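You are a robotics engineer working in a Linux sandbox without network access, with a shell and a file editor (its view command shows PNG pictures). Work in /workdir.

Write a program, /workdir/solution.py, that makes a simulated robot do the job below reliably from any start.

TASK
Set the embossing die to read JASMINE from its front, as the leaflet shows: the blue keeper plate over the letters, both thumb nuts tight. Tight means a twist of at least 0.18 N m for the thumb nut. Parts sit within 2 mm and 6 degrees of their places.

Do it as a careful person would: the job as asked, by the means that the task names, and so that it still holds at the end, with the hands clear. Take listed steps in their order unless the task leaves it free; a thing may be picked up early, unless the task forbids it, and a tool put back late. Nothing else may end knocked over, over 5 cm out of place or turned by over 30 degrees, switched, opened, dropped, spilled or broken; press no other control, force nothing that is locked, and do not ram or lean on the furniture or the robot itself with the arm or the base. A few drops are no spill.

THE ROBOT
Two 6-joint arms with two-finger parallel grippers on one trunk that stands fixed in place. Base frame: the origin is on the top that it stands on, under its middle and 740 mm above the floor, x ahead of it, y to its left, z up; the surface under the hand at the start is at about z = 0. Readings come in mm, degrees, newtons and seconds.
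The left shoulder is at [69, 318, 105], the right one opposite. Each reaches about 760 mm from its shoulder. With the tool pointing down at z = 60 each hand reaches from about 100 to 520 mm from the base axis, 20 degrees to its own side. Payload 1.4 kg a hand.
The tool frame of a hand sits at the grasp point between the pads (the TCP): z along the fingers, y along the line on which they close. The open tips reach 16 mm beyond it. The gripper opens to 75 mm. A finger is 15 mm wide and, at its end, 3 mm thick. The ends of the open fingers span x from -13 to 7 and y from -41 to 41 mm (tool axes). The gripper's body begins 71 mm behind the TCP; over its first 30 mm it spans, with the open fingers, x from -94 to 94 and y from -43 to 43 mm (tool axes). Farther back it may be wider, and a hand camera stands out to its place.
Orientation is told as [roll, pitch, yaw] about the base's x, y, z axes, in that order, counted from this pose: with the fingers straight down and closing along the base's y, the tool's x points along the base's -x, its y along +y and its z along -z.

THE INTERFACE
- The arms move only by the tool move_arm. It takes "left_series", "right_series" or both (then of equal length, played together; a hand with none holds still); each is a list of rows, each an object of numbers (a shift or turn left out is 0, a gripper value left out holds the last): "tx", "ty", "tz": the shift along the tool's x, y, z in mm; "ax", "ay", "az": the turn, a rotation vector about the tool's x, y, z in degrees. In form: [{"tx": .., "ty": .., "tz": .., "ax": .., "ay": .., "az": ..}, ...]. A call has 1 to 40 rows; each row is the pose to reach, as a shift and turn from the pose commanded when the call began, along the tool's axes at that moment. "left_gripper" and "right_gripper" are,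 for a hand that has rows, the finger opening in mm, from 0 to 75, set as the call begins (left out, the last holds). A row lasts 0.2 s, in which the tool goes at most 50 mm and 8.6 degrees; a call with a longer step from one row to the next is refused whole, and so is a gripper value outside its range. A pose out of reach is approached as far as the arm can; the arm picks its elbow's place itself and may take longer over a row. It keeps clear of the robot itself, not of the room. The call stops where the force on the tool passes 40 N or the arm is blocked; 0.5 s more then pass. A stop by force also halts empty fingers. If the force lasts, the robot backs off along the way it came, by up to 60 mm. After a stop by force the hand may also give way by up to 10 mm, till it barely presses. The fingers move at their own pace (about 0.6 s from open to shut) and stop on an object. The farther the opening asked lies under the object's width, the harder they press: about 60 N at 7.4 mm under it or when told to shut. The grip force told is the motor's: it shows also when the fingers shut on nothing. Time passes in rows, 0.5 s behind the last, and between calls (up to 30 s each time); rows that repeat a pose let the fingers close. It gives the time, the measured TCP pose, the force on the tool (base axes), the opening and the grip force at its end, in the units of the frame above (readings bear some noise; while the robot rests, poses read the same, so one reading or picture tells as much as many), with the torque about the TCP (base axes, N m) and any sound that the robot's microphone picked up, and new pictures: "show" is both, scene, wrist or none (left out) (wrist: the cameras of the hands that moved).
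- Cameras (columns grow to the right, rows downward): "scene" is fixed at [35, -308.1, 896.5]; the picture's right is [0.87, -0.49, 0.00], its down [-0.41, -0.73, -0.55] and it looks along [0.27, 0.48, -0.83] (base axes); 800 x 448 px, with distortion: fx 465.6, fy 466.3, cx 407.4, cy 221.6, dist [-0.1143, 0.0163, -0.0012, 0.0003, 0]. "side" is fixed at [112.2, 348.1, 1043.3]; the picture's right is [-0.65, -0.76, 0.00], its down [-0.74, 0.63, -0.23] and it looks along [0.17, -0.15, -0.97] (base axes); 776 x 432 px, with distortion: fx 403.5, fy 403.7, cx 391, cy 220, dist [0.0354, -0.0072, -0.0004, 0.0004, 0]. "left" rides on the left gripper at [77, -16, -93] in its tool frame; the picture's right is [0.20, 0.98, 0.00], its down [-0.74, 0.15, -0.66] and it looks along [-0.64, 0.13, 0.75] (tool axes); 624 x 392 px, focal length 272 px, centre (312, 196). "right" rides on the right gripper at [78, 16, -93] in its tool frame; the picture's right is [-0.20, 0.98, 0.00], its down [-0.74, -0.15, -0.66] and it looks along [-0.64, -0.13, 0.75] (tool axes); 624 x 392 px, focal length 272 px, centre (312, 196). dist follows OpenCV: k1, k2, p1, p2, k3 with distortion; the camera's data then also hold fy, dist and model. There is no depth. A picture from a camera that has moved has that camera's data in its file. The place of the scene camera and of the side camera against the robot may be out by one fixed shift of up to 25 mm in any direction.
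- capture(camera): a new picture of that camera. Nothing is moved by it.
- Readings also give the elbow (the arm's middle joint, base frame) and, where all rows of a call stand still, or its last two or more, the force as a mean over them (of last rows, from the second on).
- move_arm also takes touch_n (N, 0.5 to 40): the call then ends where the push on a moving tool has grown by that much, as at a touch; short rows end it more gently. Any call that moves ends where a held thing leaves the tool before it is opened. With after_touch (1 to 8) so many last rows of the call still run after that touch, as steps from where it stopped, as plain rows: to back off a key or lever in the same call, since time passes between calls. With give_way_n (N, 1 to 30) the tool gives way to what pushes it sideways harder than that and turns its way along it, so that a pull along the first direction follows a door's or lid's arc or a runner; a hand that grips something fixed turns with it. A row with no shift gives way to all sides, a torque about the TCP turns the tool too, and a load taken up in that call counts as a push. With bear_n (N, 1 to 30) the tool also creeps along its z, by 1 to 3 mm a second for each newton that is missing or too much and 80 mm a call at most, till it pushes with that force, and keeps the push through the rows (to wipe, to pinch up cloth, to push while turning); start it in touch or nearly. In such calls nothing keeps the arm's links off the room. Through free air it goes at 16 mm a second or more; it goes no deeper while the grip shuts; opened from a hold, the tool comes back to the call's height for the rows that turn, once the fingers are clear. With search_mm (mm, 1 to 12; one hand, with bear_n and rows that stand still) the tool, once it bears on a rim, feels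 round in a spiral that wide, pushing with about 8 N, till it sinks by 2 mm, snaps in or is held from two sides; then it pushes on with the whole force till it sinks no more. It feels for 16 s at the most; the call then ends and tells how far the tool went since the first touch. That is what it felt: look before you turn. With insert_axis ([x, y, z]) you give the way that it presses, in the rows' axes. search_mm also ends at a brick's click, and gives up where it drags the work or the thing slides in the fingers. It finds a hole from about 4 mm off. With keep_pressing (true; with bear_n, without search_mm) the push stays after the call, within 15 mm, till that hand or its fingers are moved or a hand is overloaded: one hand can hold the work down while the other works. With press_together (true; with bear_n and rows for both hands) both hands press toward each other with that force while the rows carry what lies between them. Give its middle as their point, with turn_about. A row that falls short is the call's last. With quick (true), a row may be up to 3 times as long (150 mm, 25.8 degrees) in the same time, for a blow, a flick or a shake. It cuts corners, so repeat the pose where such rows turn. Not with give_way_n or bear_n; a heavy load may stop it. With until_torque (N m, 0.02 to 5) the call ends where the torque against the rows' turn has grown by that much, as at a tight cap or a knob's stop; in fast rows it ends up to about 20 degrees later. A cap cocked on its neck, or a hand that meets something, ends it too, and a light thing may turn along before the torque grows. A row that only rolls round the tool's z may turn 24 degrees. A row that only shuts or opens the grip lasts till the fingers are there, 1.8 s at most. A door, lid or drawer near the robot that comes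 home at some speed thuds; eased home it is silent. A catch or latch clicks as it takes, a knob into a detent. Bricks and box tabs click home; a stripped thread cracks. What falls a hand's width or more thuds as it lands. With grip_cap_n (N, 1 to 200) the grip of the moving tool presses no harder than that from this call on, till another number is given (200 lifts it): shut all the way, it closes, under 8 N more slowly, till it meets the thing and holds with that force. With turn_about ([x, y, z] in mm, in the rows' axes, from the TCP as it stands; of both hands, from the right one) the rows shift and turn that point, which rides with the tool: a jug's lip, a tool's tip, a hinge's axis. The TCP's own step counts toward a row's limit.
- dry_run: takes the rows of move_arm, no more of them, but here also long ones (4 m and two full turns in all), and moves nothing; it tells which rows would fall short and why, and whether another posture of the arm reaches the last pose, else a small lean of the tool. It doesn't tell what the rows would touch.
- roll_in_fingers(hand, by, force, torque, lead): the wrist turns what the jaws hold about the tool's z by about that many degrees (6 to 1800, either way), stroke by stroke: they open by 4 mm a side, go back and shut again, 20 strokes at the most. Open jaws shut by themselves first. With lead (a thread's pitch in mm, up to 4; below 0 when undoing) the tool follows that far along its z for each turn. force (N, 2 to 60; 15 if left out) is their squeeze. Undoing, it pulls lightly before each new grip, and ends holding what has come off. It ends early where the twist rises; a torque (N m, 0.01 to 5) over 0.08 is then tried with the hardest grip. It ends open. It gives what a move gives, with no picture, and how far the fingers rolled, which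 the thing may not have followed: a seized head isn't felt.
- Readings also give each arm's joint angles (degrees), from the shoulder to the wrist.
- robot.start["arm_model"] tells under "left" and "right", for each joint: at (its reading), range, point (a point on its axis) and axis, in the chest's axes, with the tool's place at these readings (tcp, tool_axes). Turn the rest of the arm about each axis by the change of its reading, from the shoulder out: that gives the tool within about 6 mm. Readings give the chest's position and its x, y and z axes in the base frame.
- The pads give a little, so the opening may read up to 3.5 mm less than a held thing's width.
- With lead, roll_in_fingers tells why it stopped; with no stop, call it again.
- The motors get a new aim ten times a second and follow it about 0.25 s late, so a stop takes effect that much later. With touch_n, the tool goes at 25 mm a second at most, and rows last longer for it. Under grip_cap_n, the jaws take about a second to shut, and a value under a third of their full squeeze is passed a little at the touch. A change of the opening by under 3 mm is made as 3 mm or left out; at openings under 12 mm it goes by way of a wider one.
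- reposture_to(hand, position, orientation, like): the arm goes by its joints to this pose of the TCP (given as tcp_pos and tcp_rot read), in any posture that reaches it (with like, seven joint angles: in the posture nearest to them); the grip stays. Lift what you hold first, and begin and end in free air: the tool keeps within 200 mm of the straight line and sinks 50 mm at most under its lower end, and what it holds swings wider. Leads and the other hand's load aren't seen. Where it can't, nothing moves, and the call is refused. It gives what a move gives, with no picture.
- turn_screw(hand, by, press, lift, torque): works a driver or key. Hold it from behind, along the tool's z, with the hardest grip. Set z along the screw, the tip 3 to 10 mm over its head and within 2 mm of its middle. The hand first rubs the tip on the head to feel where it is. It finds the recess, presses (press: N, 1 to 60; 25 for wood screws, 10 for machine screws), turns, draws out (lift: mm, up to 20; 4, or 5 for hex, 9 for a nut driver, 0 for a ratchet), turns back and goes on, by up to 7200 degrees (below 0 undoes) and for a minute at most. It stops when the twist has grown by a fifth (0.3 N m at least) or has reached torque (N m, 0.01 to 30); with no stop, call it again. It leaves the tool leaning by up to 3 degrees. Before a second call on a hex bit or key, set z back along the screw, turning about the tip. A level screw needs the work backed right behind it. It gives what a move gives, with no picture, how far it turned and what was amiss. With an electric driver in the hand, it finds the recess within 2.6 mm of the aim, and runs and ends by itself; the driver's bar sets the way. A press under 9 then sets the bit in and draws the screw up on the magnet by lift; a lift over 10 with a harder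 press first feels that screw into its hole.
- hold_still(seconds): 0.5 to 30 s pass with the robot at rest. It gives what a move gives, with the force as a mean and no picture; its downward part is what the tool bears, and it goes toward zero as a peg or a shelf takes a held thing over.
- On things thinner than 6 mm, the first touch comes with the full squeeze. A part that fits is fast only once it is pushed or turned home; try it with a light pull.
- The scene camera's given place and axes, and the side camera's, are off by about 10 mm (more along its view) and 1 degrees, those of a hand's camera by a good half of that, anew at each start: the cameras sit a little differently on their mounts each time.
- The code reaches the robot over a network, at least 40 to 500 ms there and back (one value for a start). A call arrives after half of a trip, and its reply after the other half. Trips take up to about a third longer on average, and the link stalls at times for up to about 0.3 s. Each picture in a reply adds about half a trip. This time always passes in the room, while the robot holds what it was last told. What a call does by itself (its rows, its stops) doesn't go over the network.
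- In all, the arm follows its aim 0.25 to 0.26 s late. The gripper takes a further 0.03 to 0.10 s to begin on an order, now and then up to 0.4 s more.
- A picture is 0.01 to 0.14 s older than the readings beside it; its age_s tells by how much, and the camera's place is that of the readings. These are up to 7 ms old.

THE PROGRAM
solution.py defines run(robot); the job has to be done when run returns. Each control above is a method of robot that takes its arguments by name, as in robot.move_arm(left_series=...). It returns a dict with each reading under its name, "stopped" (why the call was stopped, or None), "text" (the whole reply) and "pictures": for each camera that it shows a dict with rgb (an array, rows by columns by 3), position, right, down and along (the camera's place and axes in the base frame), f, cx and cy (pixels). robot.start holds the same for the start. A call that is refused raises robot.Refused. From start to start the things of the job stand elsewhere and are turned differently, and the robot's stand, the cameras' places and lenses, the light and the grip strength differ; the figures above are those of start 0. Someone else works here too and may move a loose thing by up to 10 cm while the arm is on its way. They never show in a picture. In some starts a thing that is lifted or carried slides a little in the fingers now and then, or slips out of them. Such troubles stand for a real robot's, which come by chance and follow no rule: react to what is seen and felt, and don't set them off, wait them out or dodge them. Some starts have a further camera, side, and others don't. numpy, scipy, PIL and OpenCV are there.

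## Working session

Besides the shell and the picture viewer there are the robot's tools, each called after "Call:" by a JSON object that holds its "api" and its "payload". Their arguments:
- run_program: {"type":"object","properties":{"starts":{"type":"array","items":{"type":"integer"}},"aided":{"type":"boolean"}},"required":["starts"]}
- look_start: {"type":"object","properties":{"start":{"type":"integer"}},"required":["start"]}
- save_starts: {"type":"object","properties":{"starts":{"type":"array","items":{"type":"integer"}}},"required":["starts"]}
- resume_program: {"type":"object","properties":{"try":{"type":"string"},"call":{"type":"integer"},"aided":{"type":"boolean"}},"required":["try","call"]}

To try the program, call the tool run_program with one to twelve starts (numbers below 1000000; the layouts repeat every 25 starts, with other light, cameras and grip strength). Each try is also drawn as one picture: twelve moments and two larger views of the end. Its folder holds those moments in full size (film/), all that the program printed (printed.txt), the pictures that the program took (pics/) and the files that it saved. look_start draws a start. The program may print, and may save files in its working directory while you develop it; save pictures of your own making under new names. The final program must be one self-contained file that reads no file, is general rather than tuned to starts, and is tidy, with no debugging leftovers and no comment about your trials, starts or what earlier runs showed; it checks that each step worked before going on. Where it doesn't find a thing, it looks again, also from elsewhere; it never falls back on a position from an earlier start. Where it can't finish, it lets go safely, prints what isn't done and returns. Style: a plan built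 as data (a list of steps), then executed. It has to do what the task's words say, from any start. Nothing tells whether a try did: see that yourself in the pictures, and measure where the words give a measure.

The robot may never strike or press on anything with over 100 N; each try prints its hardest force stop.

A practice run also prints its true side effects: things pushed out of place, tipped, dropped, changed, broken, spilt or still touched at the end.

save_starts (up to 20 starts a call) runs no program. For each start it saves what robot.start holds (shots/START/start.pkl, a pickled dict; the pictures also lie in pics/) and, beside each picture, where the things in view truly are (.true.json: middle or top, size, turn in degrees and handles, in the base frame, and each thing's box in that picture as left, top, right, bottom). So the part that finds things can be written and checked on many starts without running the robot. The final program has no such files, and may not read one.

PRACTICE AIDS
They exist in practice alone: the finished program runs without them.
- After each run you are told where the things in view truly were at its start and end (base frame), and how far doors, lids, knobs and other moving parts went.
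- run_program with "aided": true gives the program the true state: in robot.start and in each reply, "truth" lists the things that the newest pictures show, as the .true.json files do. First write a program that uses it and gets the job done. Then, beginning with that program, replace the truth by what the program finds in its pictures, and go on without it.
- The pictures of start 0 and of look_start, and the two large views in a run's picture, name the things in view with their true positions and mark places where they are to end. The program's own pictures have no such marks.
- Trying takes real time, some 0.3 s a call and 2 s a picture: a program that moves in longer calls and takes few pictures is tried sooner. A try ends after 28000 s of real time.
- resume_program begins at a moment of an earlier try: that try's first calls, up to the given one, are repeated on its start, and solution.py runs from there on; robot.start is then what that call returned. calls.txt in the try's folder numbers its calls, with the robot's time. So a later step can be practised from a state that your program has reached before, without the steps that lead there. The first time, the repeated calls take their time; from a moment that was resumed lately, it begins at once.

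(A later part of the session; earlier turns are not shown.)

View /workdir/dev/ov0.png

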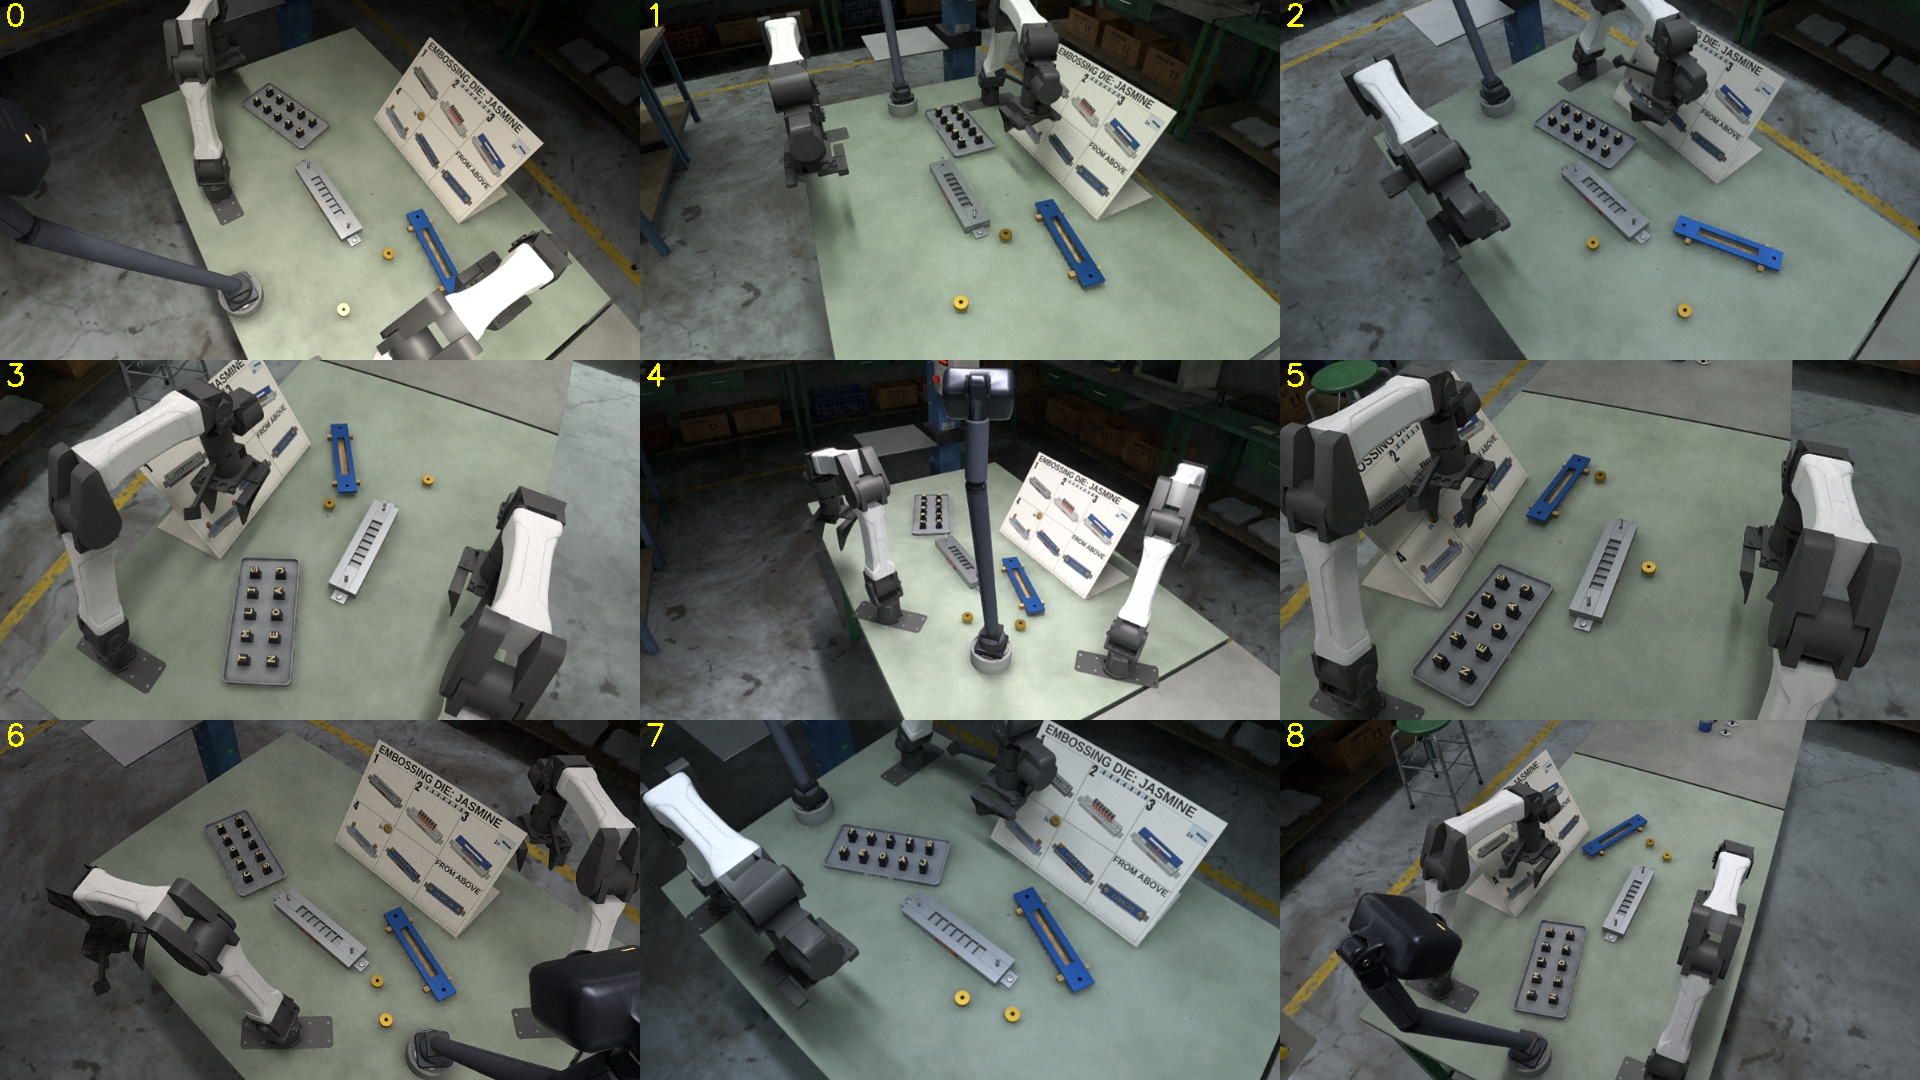

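View /workdir/dev/ov1.png

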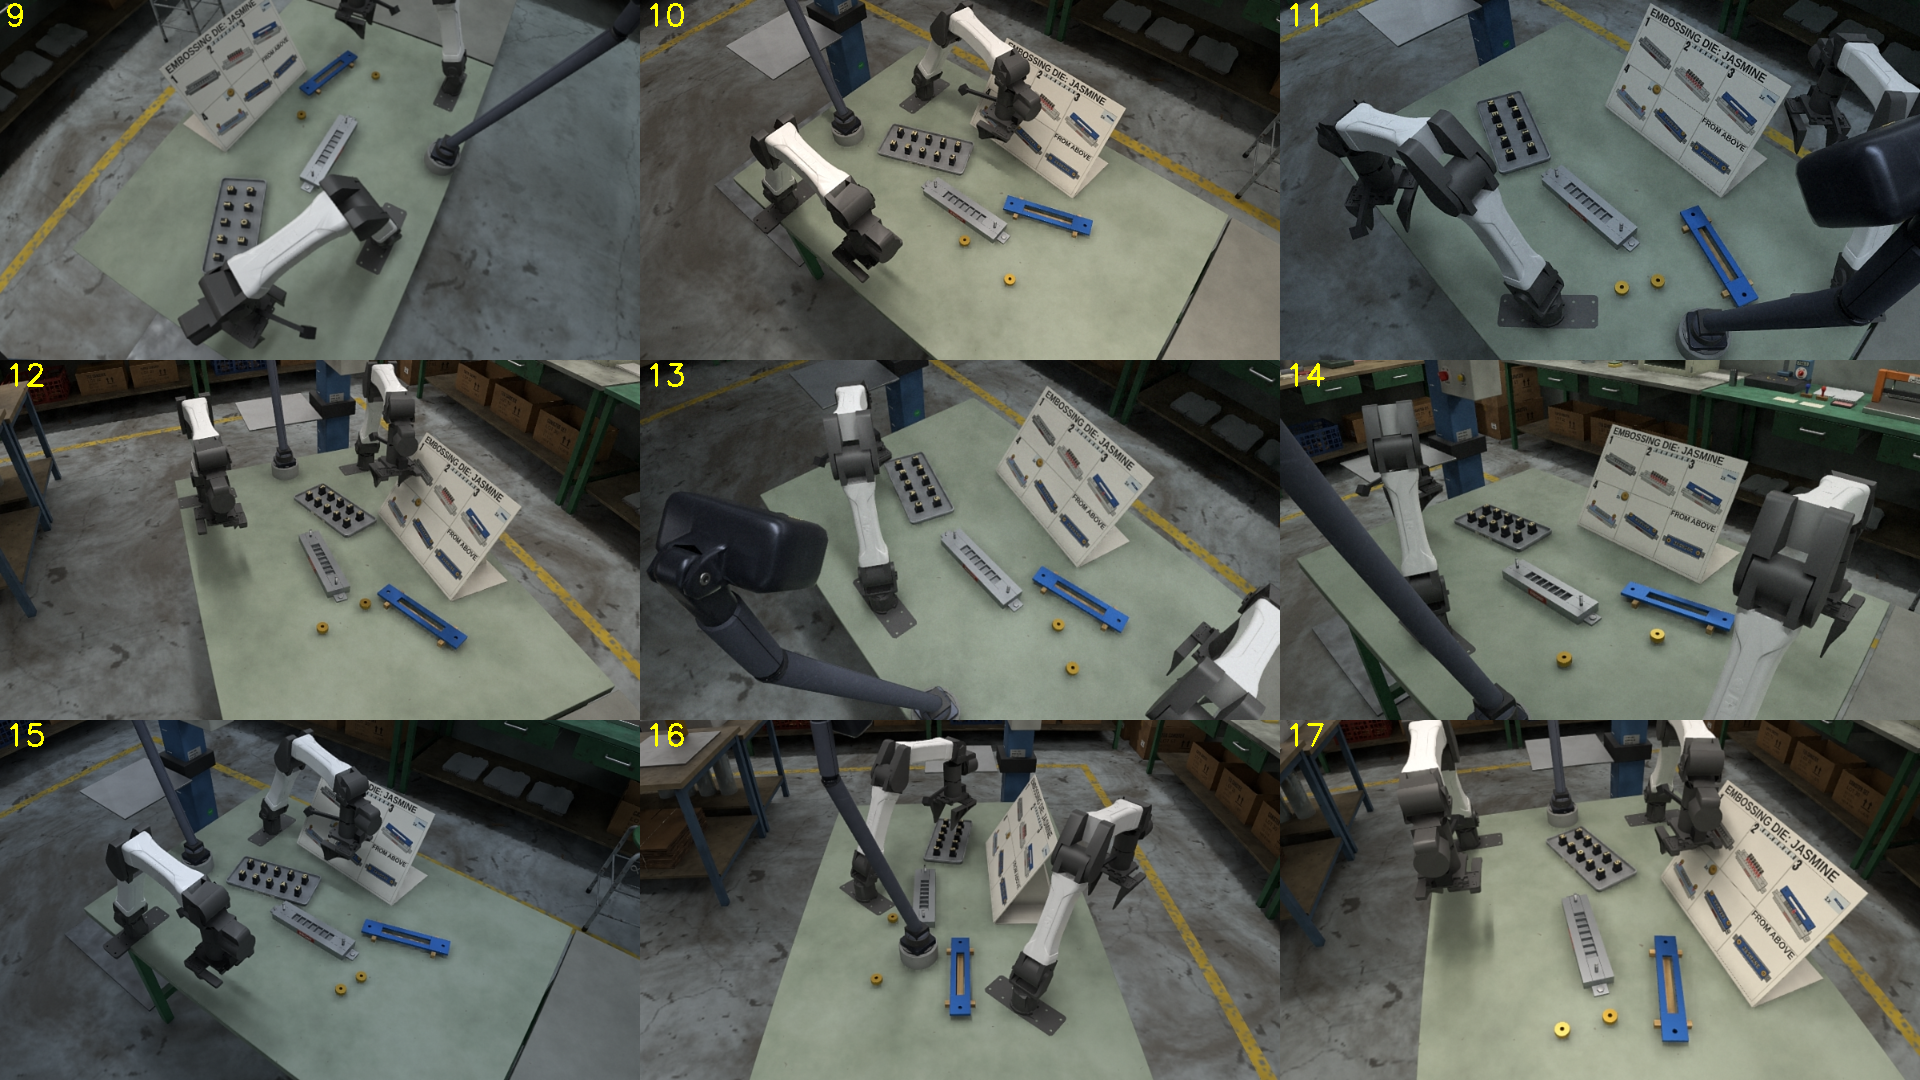

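View /workdir/dev/ov2.png

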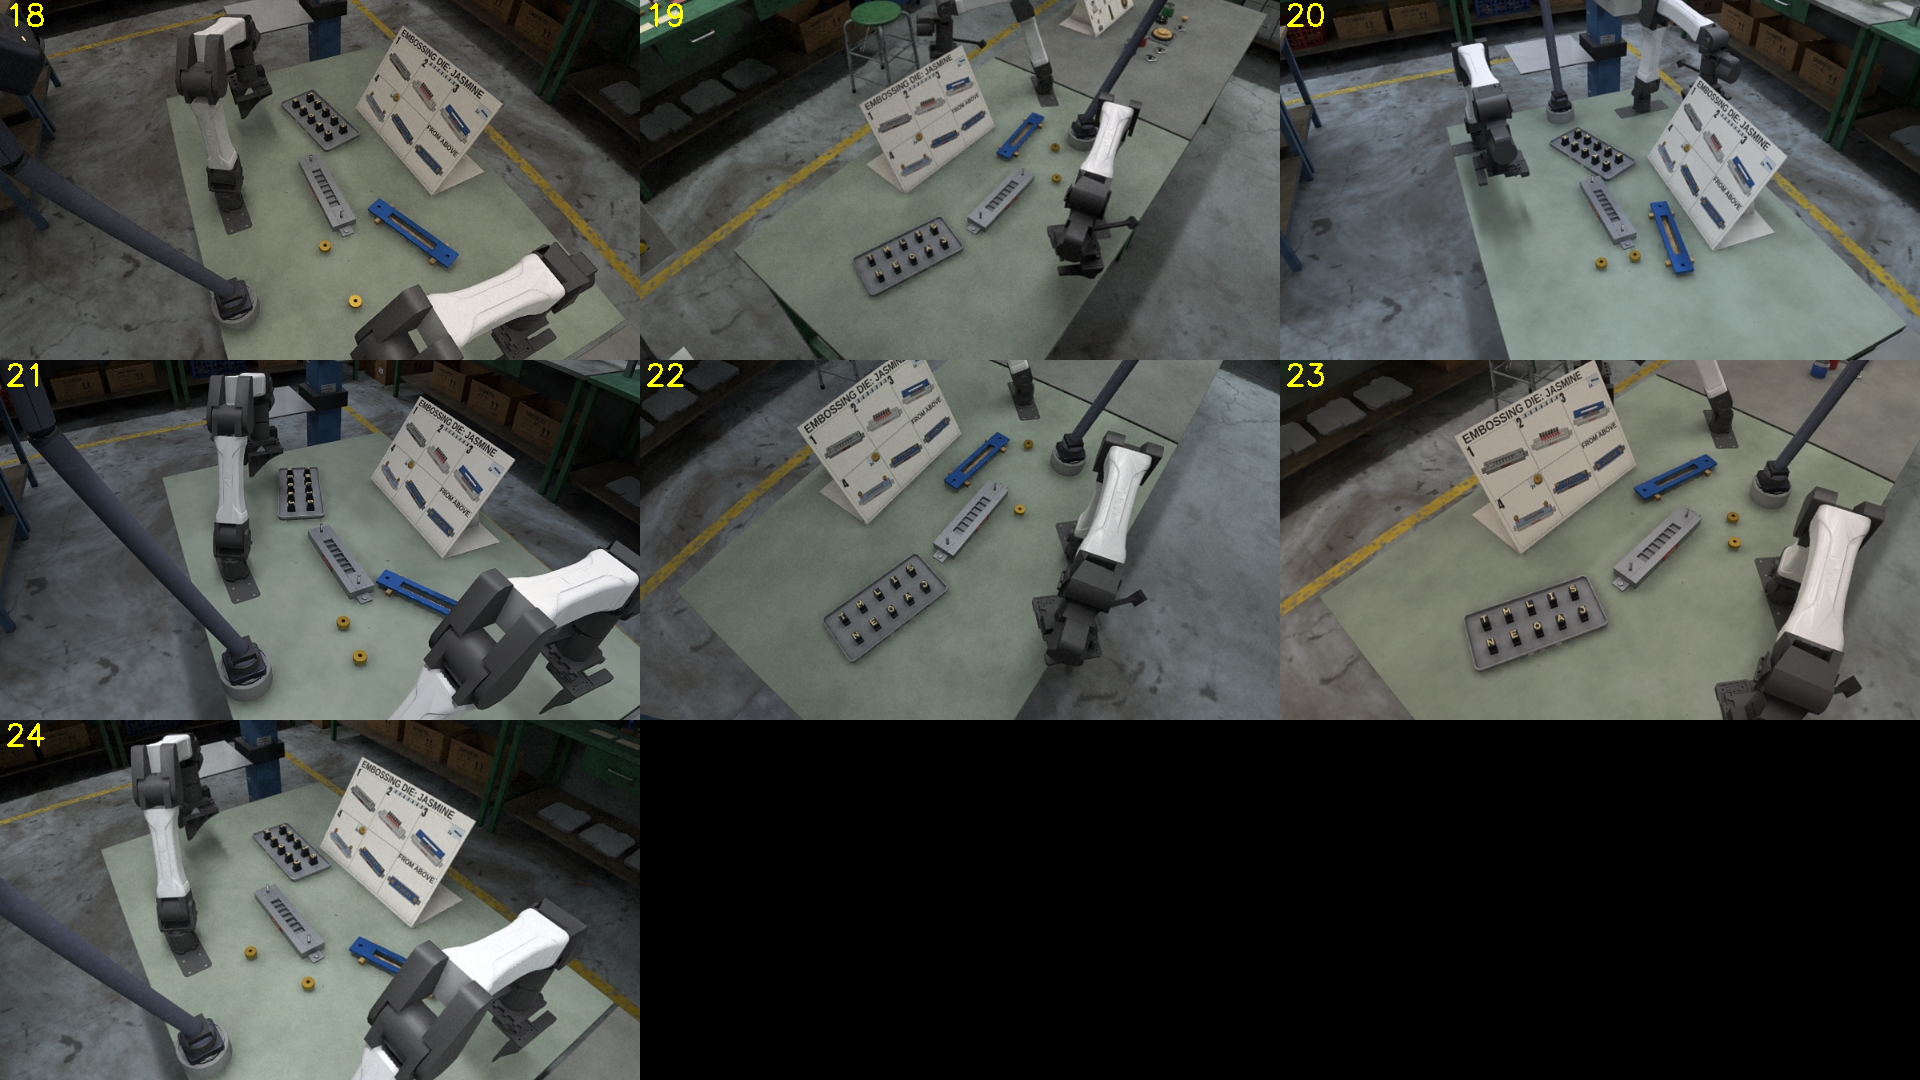

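```bash
cd /workdir; cat > dev/k0.py <<'E'
import pickle,numpy as np
from scipy.spatial.transform import Rotation as Ro
np.set_printoptions(precision=2,suppress=True,linewidth=150)
for s in (0,1,4):
  st=pickle.load(open(f'shots/{s}/start.pkl','rb'))
  for h in ('left','right'):
    m=st['arm_model'][h]
    P=np.array(m['point']);A=np.array(m['axis']);q=np.array(m['at'])
    tcp=np.array(m['tcp']);T=np.array(m['tool_axes'])
    # bring to q=(0,0,0,0,0,90,0)
    tgt=np.array([0,0,0,90,0,90,0.])
    P=P.copy();A=A.copy()
    for i in range(7):
        if i==2: continue
        a=A[i]/np.linalg.norm(A[i]);R=Ro.from_rotvec(a*np.radians(tgt[i]-q[i])).as_matrix();p=P[i].copy()
        P[i:]=(P[i:]-p)@R.T+p;A[i:]=A[i:]@R.T;tcp=R@(tcp-p)+p;T=T@R.T
    print(s,h);print(np.hstack([P,A]));print(tcp,T.ravel())
st=pickle.load(open(f'shots/0/start.pkl','rb'))
import cv2
def back(c,u,v,z):
    K=np.array([[c['f'],0,c['cx']],[0,c.get('fy',c['f']),c['cy']],[0,0,1]])
    x,y=cv2.undistortPoints(np.array([[[u,v]]],float),K,c.get('dist',np.zeros(5)))[0,0]
    d=c['right']*x+c['down']*y+c['along'];return c['position']+d*(z-c['position'][2])/d[2]
c=st['pictures']['scene']
for uv,z in (((378,201),20),((441,289),20),((410,245),20),((486,315),18),((429,385),18),((537,46),266),((679,190),266),((575,276),0),((468,150),0)): print(uv,back(c,*uv,z))
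E
python3 dev/k0.py
```

```text
0 left
[[ 60.   300.   -40.9    0.     0.    -1.  ]
 [ 80.04 299.98   0.    -0.     1.     0.  ]
 [ 80.04 299.98   0.     0.     0.     0.  ]
 [ 79.95 299.97 264.04  -0.     1.     0.  ]
 [324.98 299.94 324.05  -0.     1.     0.  ]
 [398.99 299.99 363.52   0.     0.     1.  ]
 [434.29 300.08 324.06  -1.    -0.     0.  ]]
[565.37 300.05 280.07] [-0.  0. -1. -0.  1.  0.  1.  0. -0.]
0 right
[[  60.   -300.    -40.9     0.      0.      1.  ]
 [  80.   -299.96   -0.     -0.      1.     -0.  ]
 [  80.   -299.96   -0.      0.      0.      0.  ]
 [  79.98 -299.93  264.     -0.      1.     -0.  ]
 [ 324.99 -300.    324.     -0.      1.      0.  ]
 [ 399.02 -300.    363.48   -0.     -0.     -1.  ]
 [ 434.24 -300.02  324.04    1.      0.     -0.  ]]
[ 565.25 -299.99  280.03] [-0.  0. -1. -0.  1.  0.  1.  0. -0.]
1 left
[[ 60.   300.   -40.9    0.     0.    -1.  ]
 [ 80.04 299.95   0.     0.     1.     0.  ]
 [ 80.04 299.95   0.     0.     0.     0.  ]
 [ 80.03 299.99 264.08   0.     1.     0.  ]
 [325.03 300.02 324.06   0.     1.     0.  ]
 [399.08 299.95 363.57  -0.     0.     1.  ]
 [434.33 300.01 324.05  -1.     0.    -0.  ]]
[565.38 299.93 280.05] [ 0. -0. -1.  0.  1. -0.  1. -0.  0.]
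1 right
[[  60.   -300.    -40.9     0.      0.      1.  ]
 [  80.   -299.97   -0.     -0.      1.     -0.  ]
 [  80.   -299.97   -0.      0.      0.      0.  ]
 [  79.99 -299.95  264.04   -0.      1.     -0.  ]
 [ 324.98 -299.95  324.01   -0.      1.      0.  ]
 [ 398.96 -299.97  363.5    -0.     -0.     -1.  ]
 [ 434.23 -300.04  324.01    1.      0.     -0.  ]]
[ 565.28 -300.02  280.04] [-0. -0. -1. -0.  1.  0.  1.  0. -0.]
4 left
[[ 60.   300.   -40.9    0.     0.    -1.  ]
 [ 80.01 299.94   0.     0.     1.     0.  ]
 [ 80.01 299.94   0.     0.     0.     0.  ]
 [ 80.04 299.96 264.01   0.     1.     0.  ]
 [325.06 299.95 324.02   0.     1.    -0.  ]
 [399.02 300.02 363.48  -0.     0.     1.  ]
 [434.37 300.02 323.97  -1.     0.    -0.  ]]
[565.31 299.99 279.97] [ 0. -0. -1.  0.  1. -0.  1. -0.  0.]
4 right
[[  60.   -300.    -40.9     0.      0.      1.  ]
 [  80.   -299.97    0.      0.      1.      0.  ]
 [  80.   -299.97    0.      0.      0.      0.  ]
 [  79.91 -299.96  264.04    0.      1.      0.  ]
 [ 324.97 -300.01  323.98    0.      1.     -0.  ]
 [ 398.98 -299.99  363.46   -0.      0.     -1.  ]
 [ 434.27 -300.05  324.02    1.     -0.     -0.  ]]
[ 565.22 -300.05  279.96] [-0.  0. -1.  0.  1.  0.  1. -0. -0.]
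(378, 201) [289.52 278.9   20.  ]
(441, 289) [298.81  16.17  20.  ]
(410, 245) [295.44 139.32  20.  ]
(486, 315) [347.83 -77.14  18.  ]
(429, 385) [ 176.77 -139.59   18.  ]
(537, 46) [723.23 318.85 266.  ]
(679, 190) [ 691.91 -125.57  266.  ]
(575, 276) [574.3  -96.47   0.  ]
(468, 150) [572.19 321.82  -0.  ]
```

```bash
cd /workdir; cat > dev/kin.py <<'E'
import numpy as np
from scipy.spatial.transform import Rotation as Rot
R0=np.diag([-1.,1,-1])
def rpy2R(r): return Rot.from_euler('xyz',r,degrees=True).as_matrix()@R0
def R2rpy(R): return Rot.from_matrix(R@R0).as_euler('xyz',degrees=True)
def rv(v): return Rot.from_rotvec(np.radians(np.asarray(v,float))).as_matrix()
def logR(R): return np.degrees(Rot.from_matrix(R).as_rotvec())
def T(R,p):
    M=np.eye(4);M[:3,:3]=R;M[:3,3]=p;return M
def inv(M): return T(M[:3,:3].T,-M[:3,:3].T@M[:3,3])
SIDE={'left':1,'right':-1}
LIM=np.array([[-148,173],[-88,118],[2,175],[-88,88],[2,178],[-118,118.]])
def q6(q): return np.array([q[0],q[1],q[3],q[4],q[5],q[6]],float)
def q7(q): return [float(x) for x in (q[0],q[1],0,q[2],q[3],q[4],q[5])]
def chain(h):
    s=SIDE[h]
    P=np.array([[60,300*s,64],[80,300*s,105],[80,300*s,369],[325,300*s,429],[399,300*s,429],[434.3,300*s,429.]])
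    A=np.array([[0,0,-s],[0,1,0],[0,1,0],[0,1,0],[0,0,s],[-s,0,0.]])
    return P,A,T(np.array([[0,0,1],[0,1,0],[-1,0,0.]]),[565.3,300*s,385])
Q0=np.array([0,0,90,0,90,0.])
def fk(h,q,frames=False):
    P,A,E=chain(h);M=np.eye(4);F=[]
    for i in range(6):
        R=rv(A[i]*(q[i]-Q0[i]));M=M@T(R,P[i]-R@P[i]);F.append(M)
    return (M@E,F) if frames else M@E
def ik(h,M):
    s=SIDE[h];R=M[:3,:3];z=R[:,2];x=R[:,0]
    w=M[:3,3]-166.3*z-44*x-np.array([60,300*s,105])
    az=np.arctan2(w[1],w[0]);er=np.array([np.cos(az),np.sin(az),0]);et=np.array([-er[1],er[0],0])
    yaw=np.arcsin(np.clip(z@et,-1,1));pit=np.arctan2(-z[2],z@er)
    r=np.hypot(w[0],w[1])-20-74*np.cos(pit);hh=w[2]+74*np.sin(pit)
    L1,L2=264.,np.hypot(245,60);b=np.arctan2(60,245);d=np.hypot(r,hh)
    c=(d*d-L1*L1-L2*L2)/(2*L1*L2)
    if abs(c)>1: return None
    e=np.arccos(c)
    q2=np.arctan2(r,hh)-np.arctan2(L2*np.sin(e),L1+L2*np.cos(e))
    q3=e+b
    q4=pit-(q2+q3-np.pi/2)
    up=np.sin(pit)*er+np.array([0,0,np.cos(pit)])
    side=np.cross(up,z)
    roll=np.arctan2(x@side,-x@up)
    return np.degrees([-s*az,q2,q3,q4,np.pi/2+s*yaw,-s*roll])
def margin(q): return -99 if q is None else np.min(np.minimum(q-LIM[:,0],LIM[:,1]-q))
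if __name__=='__main__':
    np.set_printoptions(precision=2,suppress=True,linewidth=150)
    import pickle
    st=pickle.load(open('shots/0/start.pkl','rb'))
    for h in SIDE:
        q=q6(st[h+'_joint angles']);M=fk(h,q);print(M[:3,3],R2rpy(M[:3,:3]),st[h+'_tcp_pos'],st[h+'_tcp_rot'],q,ik(h,M))
        q=np.array([20,30,60,40,70,50.]);print(ik(h,fk(h,q)))
    for z in (20,50,80,120):
      for yaw in (0,45,90):
        out=[]
        for tilt in (0,10,20,30,45,60):
            best=0
            for r in range(200,800,4):
                M=T(rv([0,-tilt,0])@rv([0,0,yaw])@R0,[60+r,300,z])
                if margin(ik('left',M))>2: best=r
            out.append(best)
        print(z,yaw,out)
E
python3 dev/kin.py
```

```text
[188.87 628.28 113.14] [0.49 0.08 0.1 ] [189.0, 628.5, 113.2] [0.5, 0.1, 0.1] [-62.1  21.6  81.5  76.5  90.3 -62. ] [-62.1  21.6  81.5  76.5  90.3 -62. ]
[20. 30. 60. 40. 70. 50.]
[ 397.   -295.8   121.29] [ 0.29  1.7  -0.  ] [396.9, -296.1, 121.0] [0.2, 1.8, 0.0] [ 0.5 26.2 73.4 82.1 89.7  0.5] [ 0.5 26.2 73.4 82.1 89.7  0.5]
[20. 30. 60. 40. 70. 50.]
20 0 [460, 508, 552, 596, 660, 716]
20 45 [472, 520, 564, 608, 672, 724]
20 90 [504, 552, 596, 636, 696, 740]
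50 0 [444, 496, 540, 584, 652, 708]
50 45 [456, 508, 552, 600, 664, 716]
50 90 [488, 540, 584, 628, 688, 736]
80 0 [424, 480, 528, 572, 644, 704]
80 45 [436, 496, 540, 588, 652, 712]
80 90 [464, 528, 572, 620, 680, 732]
120 0 [380, 452, 508, 556, 624, 692]
120 45 [392, 464, 520, 568, 636, 700]
120 90 [420, 500, 556, 600, 668, 724]
```

```bash
cd /workdir; cat > dev/h.py <<'E'
import sys,pickle,numpy as np
sys.path.insert(0,'/workdir/dev')
from kin import *
np.set_printoptions(precision=2,suppress=True,linewidth=170)
class H:
    def __init__(s,robot):
        s.r=robot;s.last=robot.start;s.log=[];s.cmd={}
    def note(s,tag,res,**kw):
        if 'left_tcp_pos' in res: s.last=res
        s.log.append(dict(tag=tag,res={k:v for k,v in res.items() if k!='arm_model'},**kw));return res
    def pose(s,h): return T(rpy2R(s.last[h+'_tcp_rot']),s.last[h+'_tcp_pos'])
    def q(s,h): return q6(s.last[h+'_joint angles'])
    def repost(s,h,M,tag='rp'):
        q=ik(h,M)
        res=s.r.reposture_to(hand=h,position=[float(x) for x in M[:3,3]],orientation=[float(x) for x in R2rpy(M[:3,:3])],like=q7(q))
        s.cmd[h]=M;return s.note(tag,res,cmd=M,hand=h)
    def rows(s,h,Ms):
        out=[]
        for M in Ms:
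            D=inv(s.cmd[h])@M;a=logR(D[:3,:3])
            out.append(dict(zip(('tx','ty','tz','ax','ay','az'),map(float,np.r_[D[:3,3],a]))))
        return out
    def line(s,A,B,mm=30,deg=7,n=None):
        a=logR(A[:3,:3].T@B[:3,:3]);d=B[:3,3]-A[:3,3]
        n=n or max(1,int(np.ceil(max(np.linalg.norm(d)/mm,np.linalg.norm(a)/deg))))
        return [T(A[:3,:3]@rv(a*k/n),A[:3,3]+d*k/n) for k in range(1,n+1)]
    def path(s,h,Ms,tag='mv',grip=None,**kw):
        a={h+'_series':s.rows(h,Ms)}
        if grip is not None:a[h+'_gripper']=grip
        res=s.r.move_arm(**a,**kw);s.cmd[h]=Ms[-1]
        if res['stopped']:print('STOP',tag,res['stopped'])
        return s.note(tag,res,cmd=Ms[-1],hand=h)
    def go(s,h,M,tag='mv',mm=30,deg=7,hold=0,**kw):
        Ms=s.line(s.cmd[h],M,mm,deg)+[M]*hold
        while len(Ms)>40: s.path(h,Ms[:40]);Ms=Ms[40:]
        return s.path(h,Ms,tag,**kw)
    def cap(s,c,tag='cap'): return s.note(tag,s.r.capture(camera=c),cam=c)
    def err(s,h):
        P=s.pose(h);C=s.cmd[h];return np.r_[P[:3,3]-C[:3,3],logR(P[:3,:3]@C[:3,:3].T)]
    def save(s): pickle.dump(s.log,open('log.pkl','wb'))
def pose(p,yaw=0,tilt=0,az=0):
    ax=rv([0,0,az])@np.array([0,-1.,0])
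    return T(rv(ax*tilt)@rv([0,0,yaw])@R0,p)
E
cat > solution.py <<'E'
import sys,os
sys.path.insert(0,'/workdir/dev')
from h import *
def run(robot):
    print(os.getcwd(),[a for a in dir(robot) if a[0]!='_'])
    H_=H(robot);g=H_
    try:
        L='left'
        g.repost(L,pose([250,560,160],yaw=30));print(g.last['text']);print(g.err(L))
        views=[('tray1',pose([345,465,110],yaw=18)),('tray2',pose([330,455,70],yaw=18)),
         ('leaf1',pose([450,230,190],tilt=25)),('leaf2',pose([490,200,200],tilt=25)),('leaf3',pose([490,100,200],tilt=25,az=-10,yaw=0)),('leaf4',pose([490,0,200],tilt=25,az=-20)),
         ('leaf5',pose([490,0,120],tilt=25,az=-20)),('leaf6',pose([490,110,120],tilt=25,az=-10)),('leaf7',pose([490,230,120],tilt=25)),
         ('die1',pose([300,140,130])),('die2',pose([300,140,85])),('die3',pose([300,220,85])),('die4',pose([300,60,85])),('die5',pose([300,140,85],yaw=-90)),
         ('die6',pose([330,140,110],tilt=-25)),
         ('nut',pose([362,-86,70],yaw=-50,tilt=10,az=-50))]
        for n,M in views:
            print(n,ik(L,M))
            if margin(ik(L,M))<0: print('skip');continue
            r=g.go(L,M,n,show='wrist',hold=1);print(n,g.err(L),r['left_wrist_force'],r['left_wrist_torque'])
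        print(r['text']);print(r.keys())
        g.go(L,pose([300,200,150]))
        Rr='right'
        g.repost(Rr,pose([400,-250,140]))
        for n,M in [('plate1',pose([440,-150,100],tilt=10,az=20)),('plate2',pose([450,-150,70],tilt=10,az=20,yaw=-10)),('plate3',pose([450,-230,70],tilt=10,az=20,yaw=-10)),('nut2',pose([191,-146,55],yaw=45))]:
            print(n,ik(Rr,M))
            if margin(ik(Rr,M))<0: print('skip');continue
            r=g.go(Rr,M,n,show='wrist',hold=1);print(n,g.err(Rr))
    finally: g.save()
E
```

```text
(no output)
```

Call:
{"api": "run_program", "payload": {"starts": [0], "aided": true}}

```text
start 0: the program ran to its end; ended at 39 s after 20 calls; force stops 0; side effects: none; picture: runs/004_start0/film.png
truly, at the start (base frame, mm): letter j block middle [351.0, 364.0, 19.0], turned -72.0 degrees; letter a block middle [336.0, 410.0, 19.0], turned -72.0 degrees; letter s block middle [404.0, 382.0, 19.0], turned -72.0 degrees; letter m block middle [359.0, 519.0, 19.0], turned -72.0 degrees; letter i block middle [389.0, 427.0, 19.0], turned -72.0 degrees; letter n block middle [291.0, 547.0, 19.0], turned -72.0 degrees; letter e block middle [306.0, 501.0, 19.0], turned -72.0 degrees; keeper plate middle [468.0, -146.0, 18.0], turned -100.0 degrees; thumb nut middle [362.0, -86.0, 9.0], turned 113.0 degrees; thumb nut middle [191.0, -146.0, 9.0], turned 150.0 degrees; letter t block middle [344.0, 564.0, 19.0], turned -72.0 degrees; plate rest middle [468.0, -146.0, 7.0], turned -100.0 degrees; letter o block middle [321.0, 456.0, 19.0], turned -72.0 degrees; letter tray middle [348.0, 464.0, 7.0], turned -72.0 degrees; letter l block middle [374.0, 473.0, 19.0], turned -72.0 degrees
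truly, at the end (base frame, mm): letter j block middle [351.0, 364.0, 19.0], turned -72.0 degrees; letter a block middle [336.0, 410.0, 19.0], turned -72.0 degrees; letter s block middle [404.0, 382.0, 19.0], turned -72.0 degrees; letter m block middle [359.0, 519.0, 19.0], turned -72.0 degrees; letter i block middle [389.0, 427.0, 19.0], turned -72.0 degrees; letter n block middle [291.0, 547.0, 19.0], turned -72.0 degrees; letter e block middle [306.0, 501.0, 19.0], turned -72.0 degrees; keeper plate middle [468.0, -146.0, 18.0], turned -100.0 degrees; thumb nut middle [362.0, -86.0, 9.0], turned 113.0 degrees; thumb nut middle [191.0, -146.0, 9.0], turned 150.0 degrees; plate rest middle [468.0, -146.0, 7.0], turned -100.0 degrees; letter o block middle [321.0, 456.0, 19.0], turned -72.0 degrees; letter tray middle [348.0, 464.0, 7.0], turned -72.0 degrees; letter l block middle [374.0, 473.0, 19.0], turned -72.0 degrees; letter t block middle [344.0, 564.0, 19.0], turned -72.0 degrees; leaflet middle [679.0, 97.0, 133.0], turned -91.0 degrees
.02]
leaf6 [23.84 31.19 66.75 57.7  95.8  22.59]
leaf6 [ 0.2   1.3  -4.2   0.29  0.6   0.13] [3.7, -2.8, 1.2] [0.03, 0.06, 0.02]
leaf7 [ 9.94 22.89 78.97 53.47 94.18  9.02]
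leaf7 [-0.8  -1.2  -5.1   0.36  0.7   0.17] [2.1, -1.6, -0.1] [0.0, 0.04, 0.06]
die1 [29.4  11.76 90.44 77.79 90.   29.4 ]
die1 [ 2.   1.1 -0.8  0.3  0.   0. ] [4.7, -1.6, 2.0] [0.06, -0.02, 0.0]
die2 [29.4  12.37 99.96 67.67 90.   29.4 ]
die2 [-0.6  2.2  1.4  0.3 -0.1  0. ] [2.5, -0.5, 0.3] [0.05, 0.03, -0.02]
die3 [ 15.73   5.74 107.69  66.57  90.    15.73]
die3 [ 0.8 -0.7 -0.4  0.6  0.3  0.1] [3.2, -0.4, 0.5] [0.04, 0.02, 0.02]
die4 [40.2  22.42 86.74 70.84 90.   40.2 ]
die4 [ 2.4  2.5  0.3 -0.2 -0.5 -0.1] [-0.8, 0.5, -0.7] [0.01, -0.01, -0.05]
die5 [ 40.36  10.01 102.8   67.19  90.   -49.64]
die5 [ 0.  -0.8 -1.   0.5  0.5  0.4] [2.7, -2.0, 1.2] [0.01, 0.02, 0.06]
die6 [ 22.83  39.93  63.22 100.1   80.56  20.88]
skip
nut [51.9  64.56 16.87 88.58 90.33  1.88]
skip
t: 27.0
left_tcp_pos: [300.0, 139.2, 84.0]
left_tcp_rot: [-0.5, 0.5, -89.6]
left_wrist_force: [2.7, -2.0, 1.2]
left_wrist_torque: [0.01, 0.02, 0.06]
left_gripper_width: 75.0
left_grip_force: 0.1
left_joint angles: [40.4, 10.8, 0.0, 102.2, 67.6, 90.0, -49.1]
left_elbow: [112.9, 254.8, 364.0]
right_tcp_pos: [396.9, -295.8, 120.9]
right_tcp_rot: [0.3, 1.8, 0.0]
right_wrist_force: [0.2, -1.1, 0.4]
right_wrist_torque: [0.04, -0.01, 0.0]
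right_gripper_width: 75.0
right_grip_force: 0.1
right_joint angles: [0.5, 26.2, 0.0, 73.4, 82.1, 89.7, 0.5]
right_elbow: [197.0, -299.1, 342.1]
left joints allow a turn about the tool's z of: [60.0, -180.0]
chest position: [-0.0, -0.1, 104.8]
chest axes: [[1.0, 0.0, 0.0], [0.0, 1.0, 0.0], [0.0, 0.0, 1.0]]
dict_keys(['stopped', 'text', 't', 'left_tcp_pos', 'left_tcp_rot', 'left_wrist_force', 'left_wrist_torque', 'left_gripper_width', 'left_grip_force', 'left_joint angles', 'left_elbow', 'right_tcp_pos', 'right_tcp_rot', 'right_wrist_force', 'right_wrist_torque', 'right_gripper_width', 'right_grip_force', 'right_joint angles', 'right_elbow', "left joints allow a turn about the tool's z of", 'chest position', 'chest axes', 'truth', 'pictures'])
plate1 [19.45 30.87 70.11 69.02 89.9  19.45]
plate1 [-1.7   0.5   4.6   0.34 -0.21 -0.06]
plate2 [18.06 32.54 74.47 63.   89.66 28.09]
plate2 [ 0.6   1.1   4.7   0.2  -0.9   0.54]
plate3 [ 7.34 28.35 80.87 61.01 87.82 17.53]
plate3 [ 0.7   0.8  -2.5  -0.3   0.21 -0.17]
nut2 [ 48.79  -3.32 123.97  59.36  90.     3.79]
nut2 [ 3.4  -0.3   0.8   0.21  0.07 -0.1 ]
```

```bash
cd /workdir; ls runs/004_start0 runs/004_start0/pics | head -70; head -40 runs/004_start0/printed.txt; cat runs/004_start0/calls.txt | cut -c1-200 | head -5
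cat > dev/mont.py <<'E'
import sys,cv2,numpy as np
out,cols,sc=sys.argv[1],int(sys.argv[2]),float(sys.argv[3]);ims=[]
for f in sys.argv[4:]:
    im=cv2.imread(f);im=cv2.resize(im,(int(624*sc),int(392*sc)),interpolation=cv2.INTER_CUBIC);cv2.putText(im,f.split('/')[-1][:-4],(4,14),0,.5,(0,255,255),1);ims.append(im)
while len(ims)%cols:ims.append(ims[0]*0)
cv2.imwrite(out,np.vstack([np.hstack(ims[i:i+cols]) for i in range(0,len(ims),cols)]))
E
python3 dev/mont.py dev/m.png 3 1 $(ls runs/004_start0/pics/*.png | sed -n 5,13p)
```

```text
runs/004_start0:
calls.txt
film
film.png
log.pkl
pics
printed.txt
solution.py

runs/004_start0/pics:
000_left.json
000_left.png
000_right.json
000_right.png
000_scene.json
000_scene.png
000_side.json
000_side.png
002_left.json
002_left.png
003_left.json
003_left.png
004_left.json
004_left.png
006_left.json
006_left.png
007_left.json
007_left.png
008_left.json
008_left.png
010_left.json
010_left.png
011_left.json
011_left.png
012_left.json
012_left.png
014_left.json
014_left.png
015_left.json
015_left.png
016_left.json
016_left.png
017_left.json
017_left.png
021_right.json
021_right.png
023_right.json
023_right.png
024_right.json
024_right.png
025_right.json
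025_right.png
/workdir/runs/004_start0 ['Refused', 'start']
t: 1.1
left_tcp_pos: [249.2, 560.8, 156.7]
left_tcp_rot: [-0.2, 0.5, 29.9]
left_wrist_force: [-1.8, -1.1, -2.0]
left_wrist_torque: [0.02, -0.06, -0.07]
left_gripper_width: 75.0
left_grip_force: 0.1
left_joint angles: [-51.2, 21.7, 0.0, 71.6, 87.4, 90.0, -21.3]
left_elbow: [133.9, 392.0, 349.9]
right_tcp_pos: [396.9, -295.8, 121.0]
right_tcp_rot: [0.3, 1.8, 0.0]
right_wrist_force: [-0.3, 0.5, -0.7]
right_wrist_torque: [0.02, -0.01, -0.02]
right_gripper_width: 75.0
right_grip_force: 0.0
right_joint angles: [0.5, 26.2, 0.0, 73.4, 82.1, 89.7, 0.5]
right_elbow: [197.0, -299.1, 342.1]
chest position: [-0.0, -0.1, 104.8]
chest axes: [[1.0, 0.0, 0.0], [0.0, 1.0, 0.0], [0.0, 0.0, 1.0]]
[-0.8   0.8  -3.3  -0.42  0.33 -0.1 ]
tray1 [-28.65  22.31  81.21  76.48  90.   -10.65]
tray1 [-0.2   1.8   5.2   0.15 -0.48  0.1 ] [-1.3, -0.4, 0.8] [-0.02, 0.02, -0.05]
tray2 [-28.4   19.05  94.81  66.14  90.   -10.4 ]
tray2 [ 1.    3.1  -1.8  -0.38  0.51  0.1 ] [2.9, 3.1, 1.0] [-0.03, 0.01, -0.06]
leaf1 [11.02 15.96 72.22 67.23 94.63 10.01]
leaf1 [-0.7  -1.2   0.8  -0.18 -0.3  -0.28] [-2.6, 1.5, -1.8] [-0.02, -0.01, -0.03]
leaf2 [14.05 29.74 50.05 75.88 95.89 12.78]
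leaf2 [-1.    0.8   1.9  -0.27 -0.4  -0.33] [-4.1, 2.0, -2.9] [-0.03, -0.03, -0.02]
leaf3 [25.02 43.81 25.96 85.98 96.29 23.67]
leaf3 [-0.2   2.2   2.8  -0.15 -0.41 -0.18] [-5.5, 3.3, -3.5] [0.0, -0.07, -0.05]
leaf4 None
skip
leaf5 [34.19 48.47 37.85 69.35 95.95 32.9 ]
leaf5 [ 0.5   2.6   4.5  -0.02 -0.4   0.  ] [-2.3, 1.8, -0.9] [-0.02, -0.03, -0.02]
leaf6 [23.84 31.19 66.75 57.7  95.8  22.59]
leaf6 [ 0.2   1.3  -4.2   0.29  0.6   0.13] [3.7, -2.8, 1.2] [0.03, 0.06, 0.02]
leaf7 [ 9.94 22.89 78.97 53.47 94.18  9.02]
leaf7 [-0.8  -1.2  -5.1   0.36  0.7   0.17] [2.1, -1.6, -0.1] [0.0, 0.04, 0.06]
die1 [29.4  11.76 90.44 77.79 90.   29.4 ]
1 1.1 s reposture_to
2 3.0 s move_arm
3 4.3 s move_arm
4 7.2 s move_arm
5 8.5 s move_arm
```

View /workdir/dev/m.png

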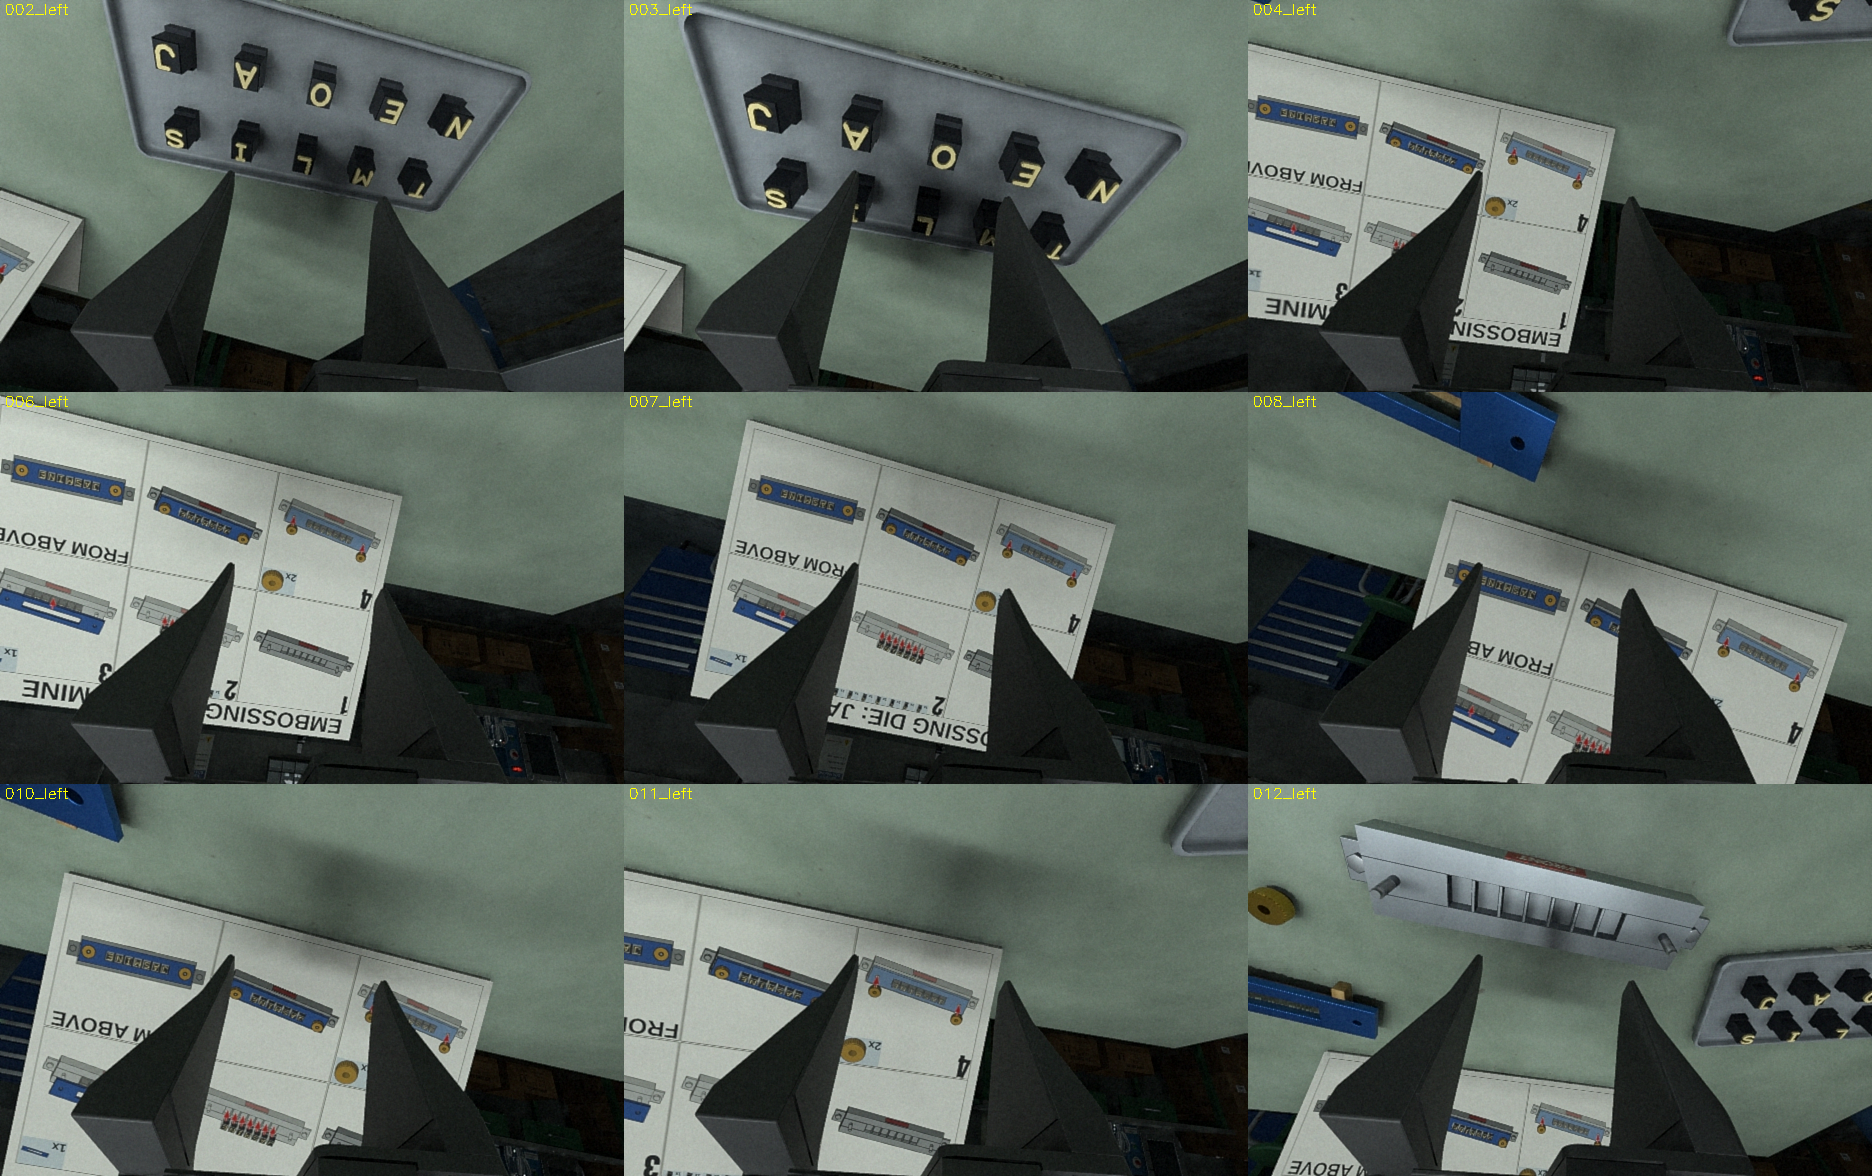

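```bash
cd /workdir; cat > dev/crop.py <<'E'
import sys,cv2,numpy as np
# out scale gamma rot(0/1) file x0 y0 x1 y1 ...
out,sc,gam,rot=sys.argv[1],float(sys.argv[2]),float(sys.argv[3]),int(sys.argv[4]);a=sys.argv[5:];ims=[]
for i in range(0,len(a),5):
    im=cv2.imread(a[i]);x0,y0,x1,y1=map(int,a[i+1:i+5]);im=cv2.resize(im[y0:y1,x0:x1],None,fx=sc,fy=sc,interpolation=cv2.INTER_CUBIC)
    im=(255*(im/255.)**gam).astype(np.uint8)
    ims.append(im[::-1,::-1] if rot else im)
W=max(i.shape[1] for i in ims)
cv2.imwrite(out,np.vstack([np.pad(i,((0,4),(0,W-i.shape[1]),(0,0))) for i in ims]))
E
P=runs/004_start0/pics
python3 dev/crop.py dev/c1.png 3.2 .8 1 $P/010_left.png 40 110 500 392
python3 dev/crop.py dev/c2.png 2.6 .7 1 $P/014_left.png 0 0 624 220  $P/003_left.png 50 30 570 260
python3 dev/mont.py dev/m.png 3 1 $P/01[567]_left.png $P/02*_right.png
```

```text
(no output)
```

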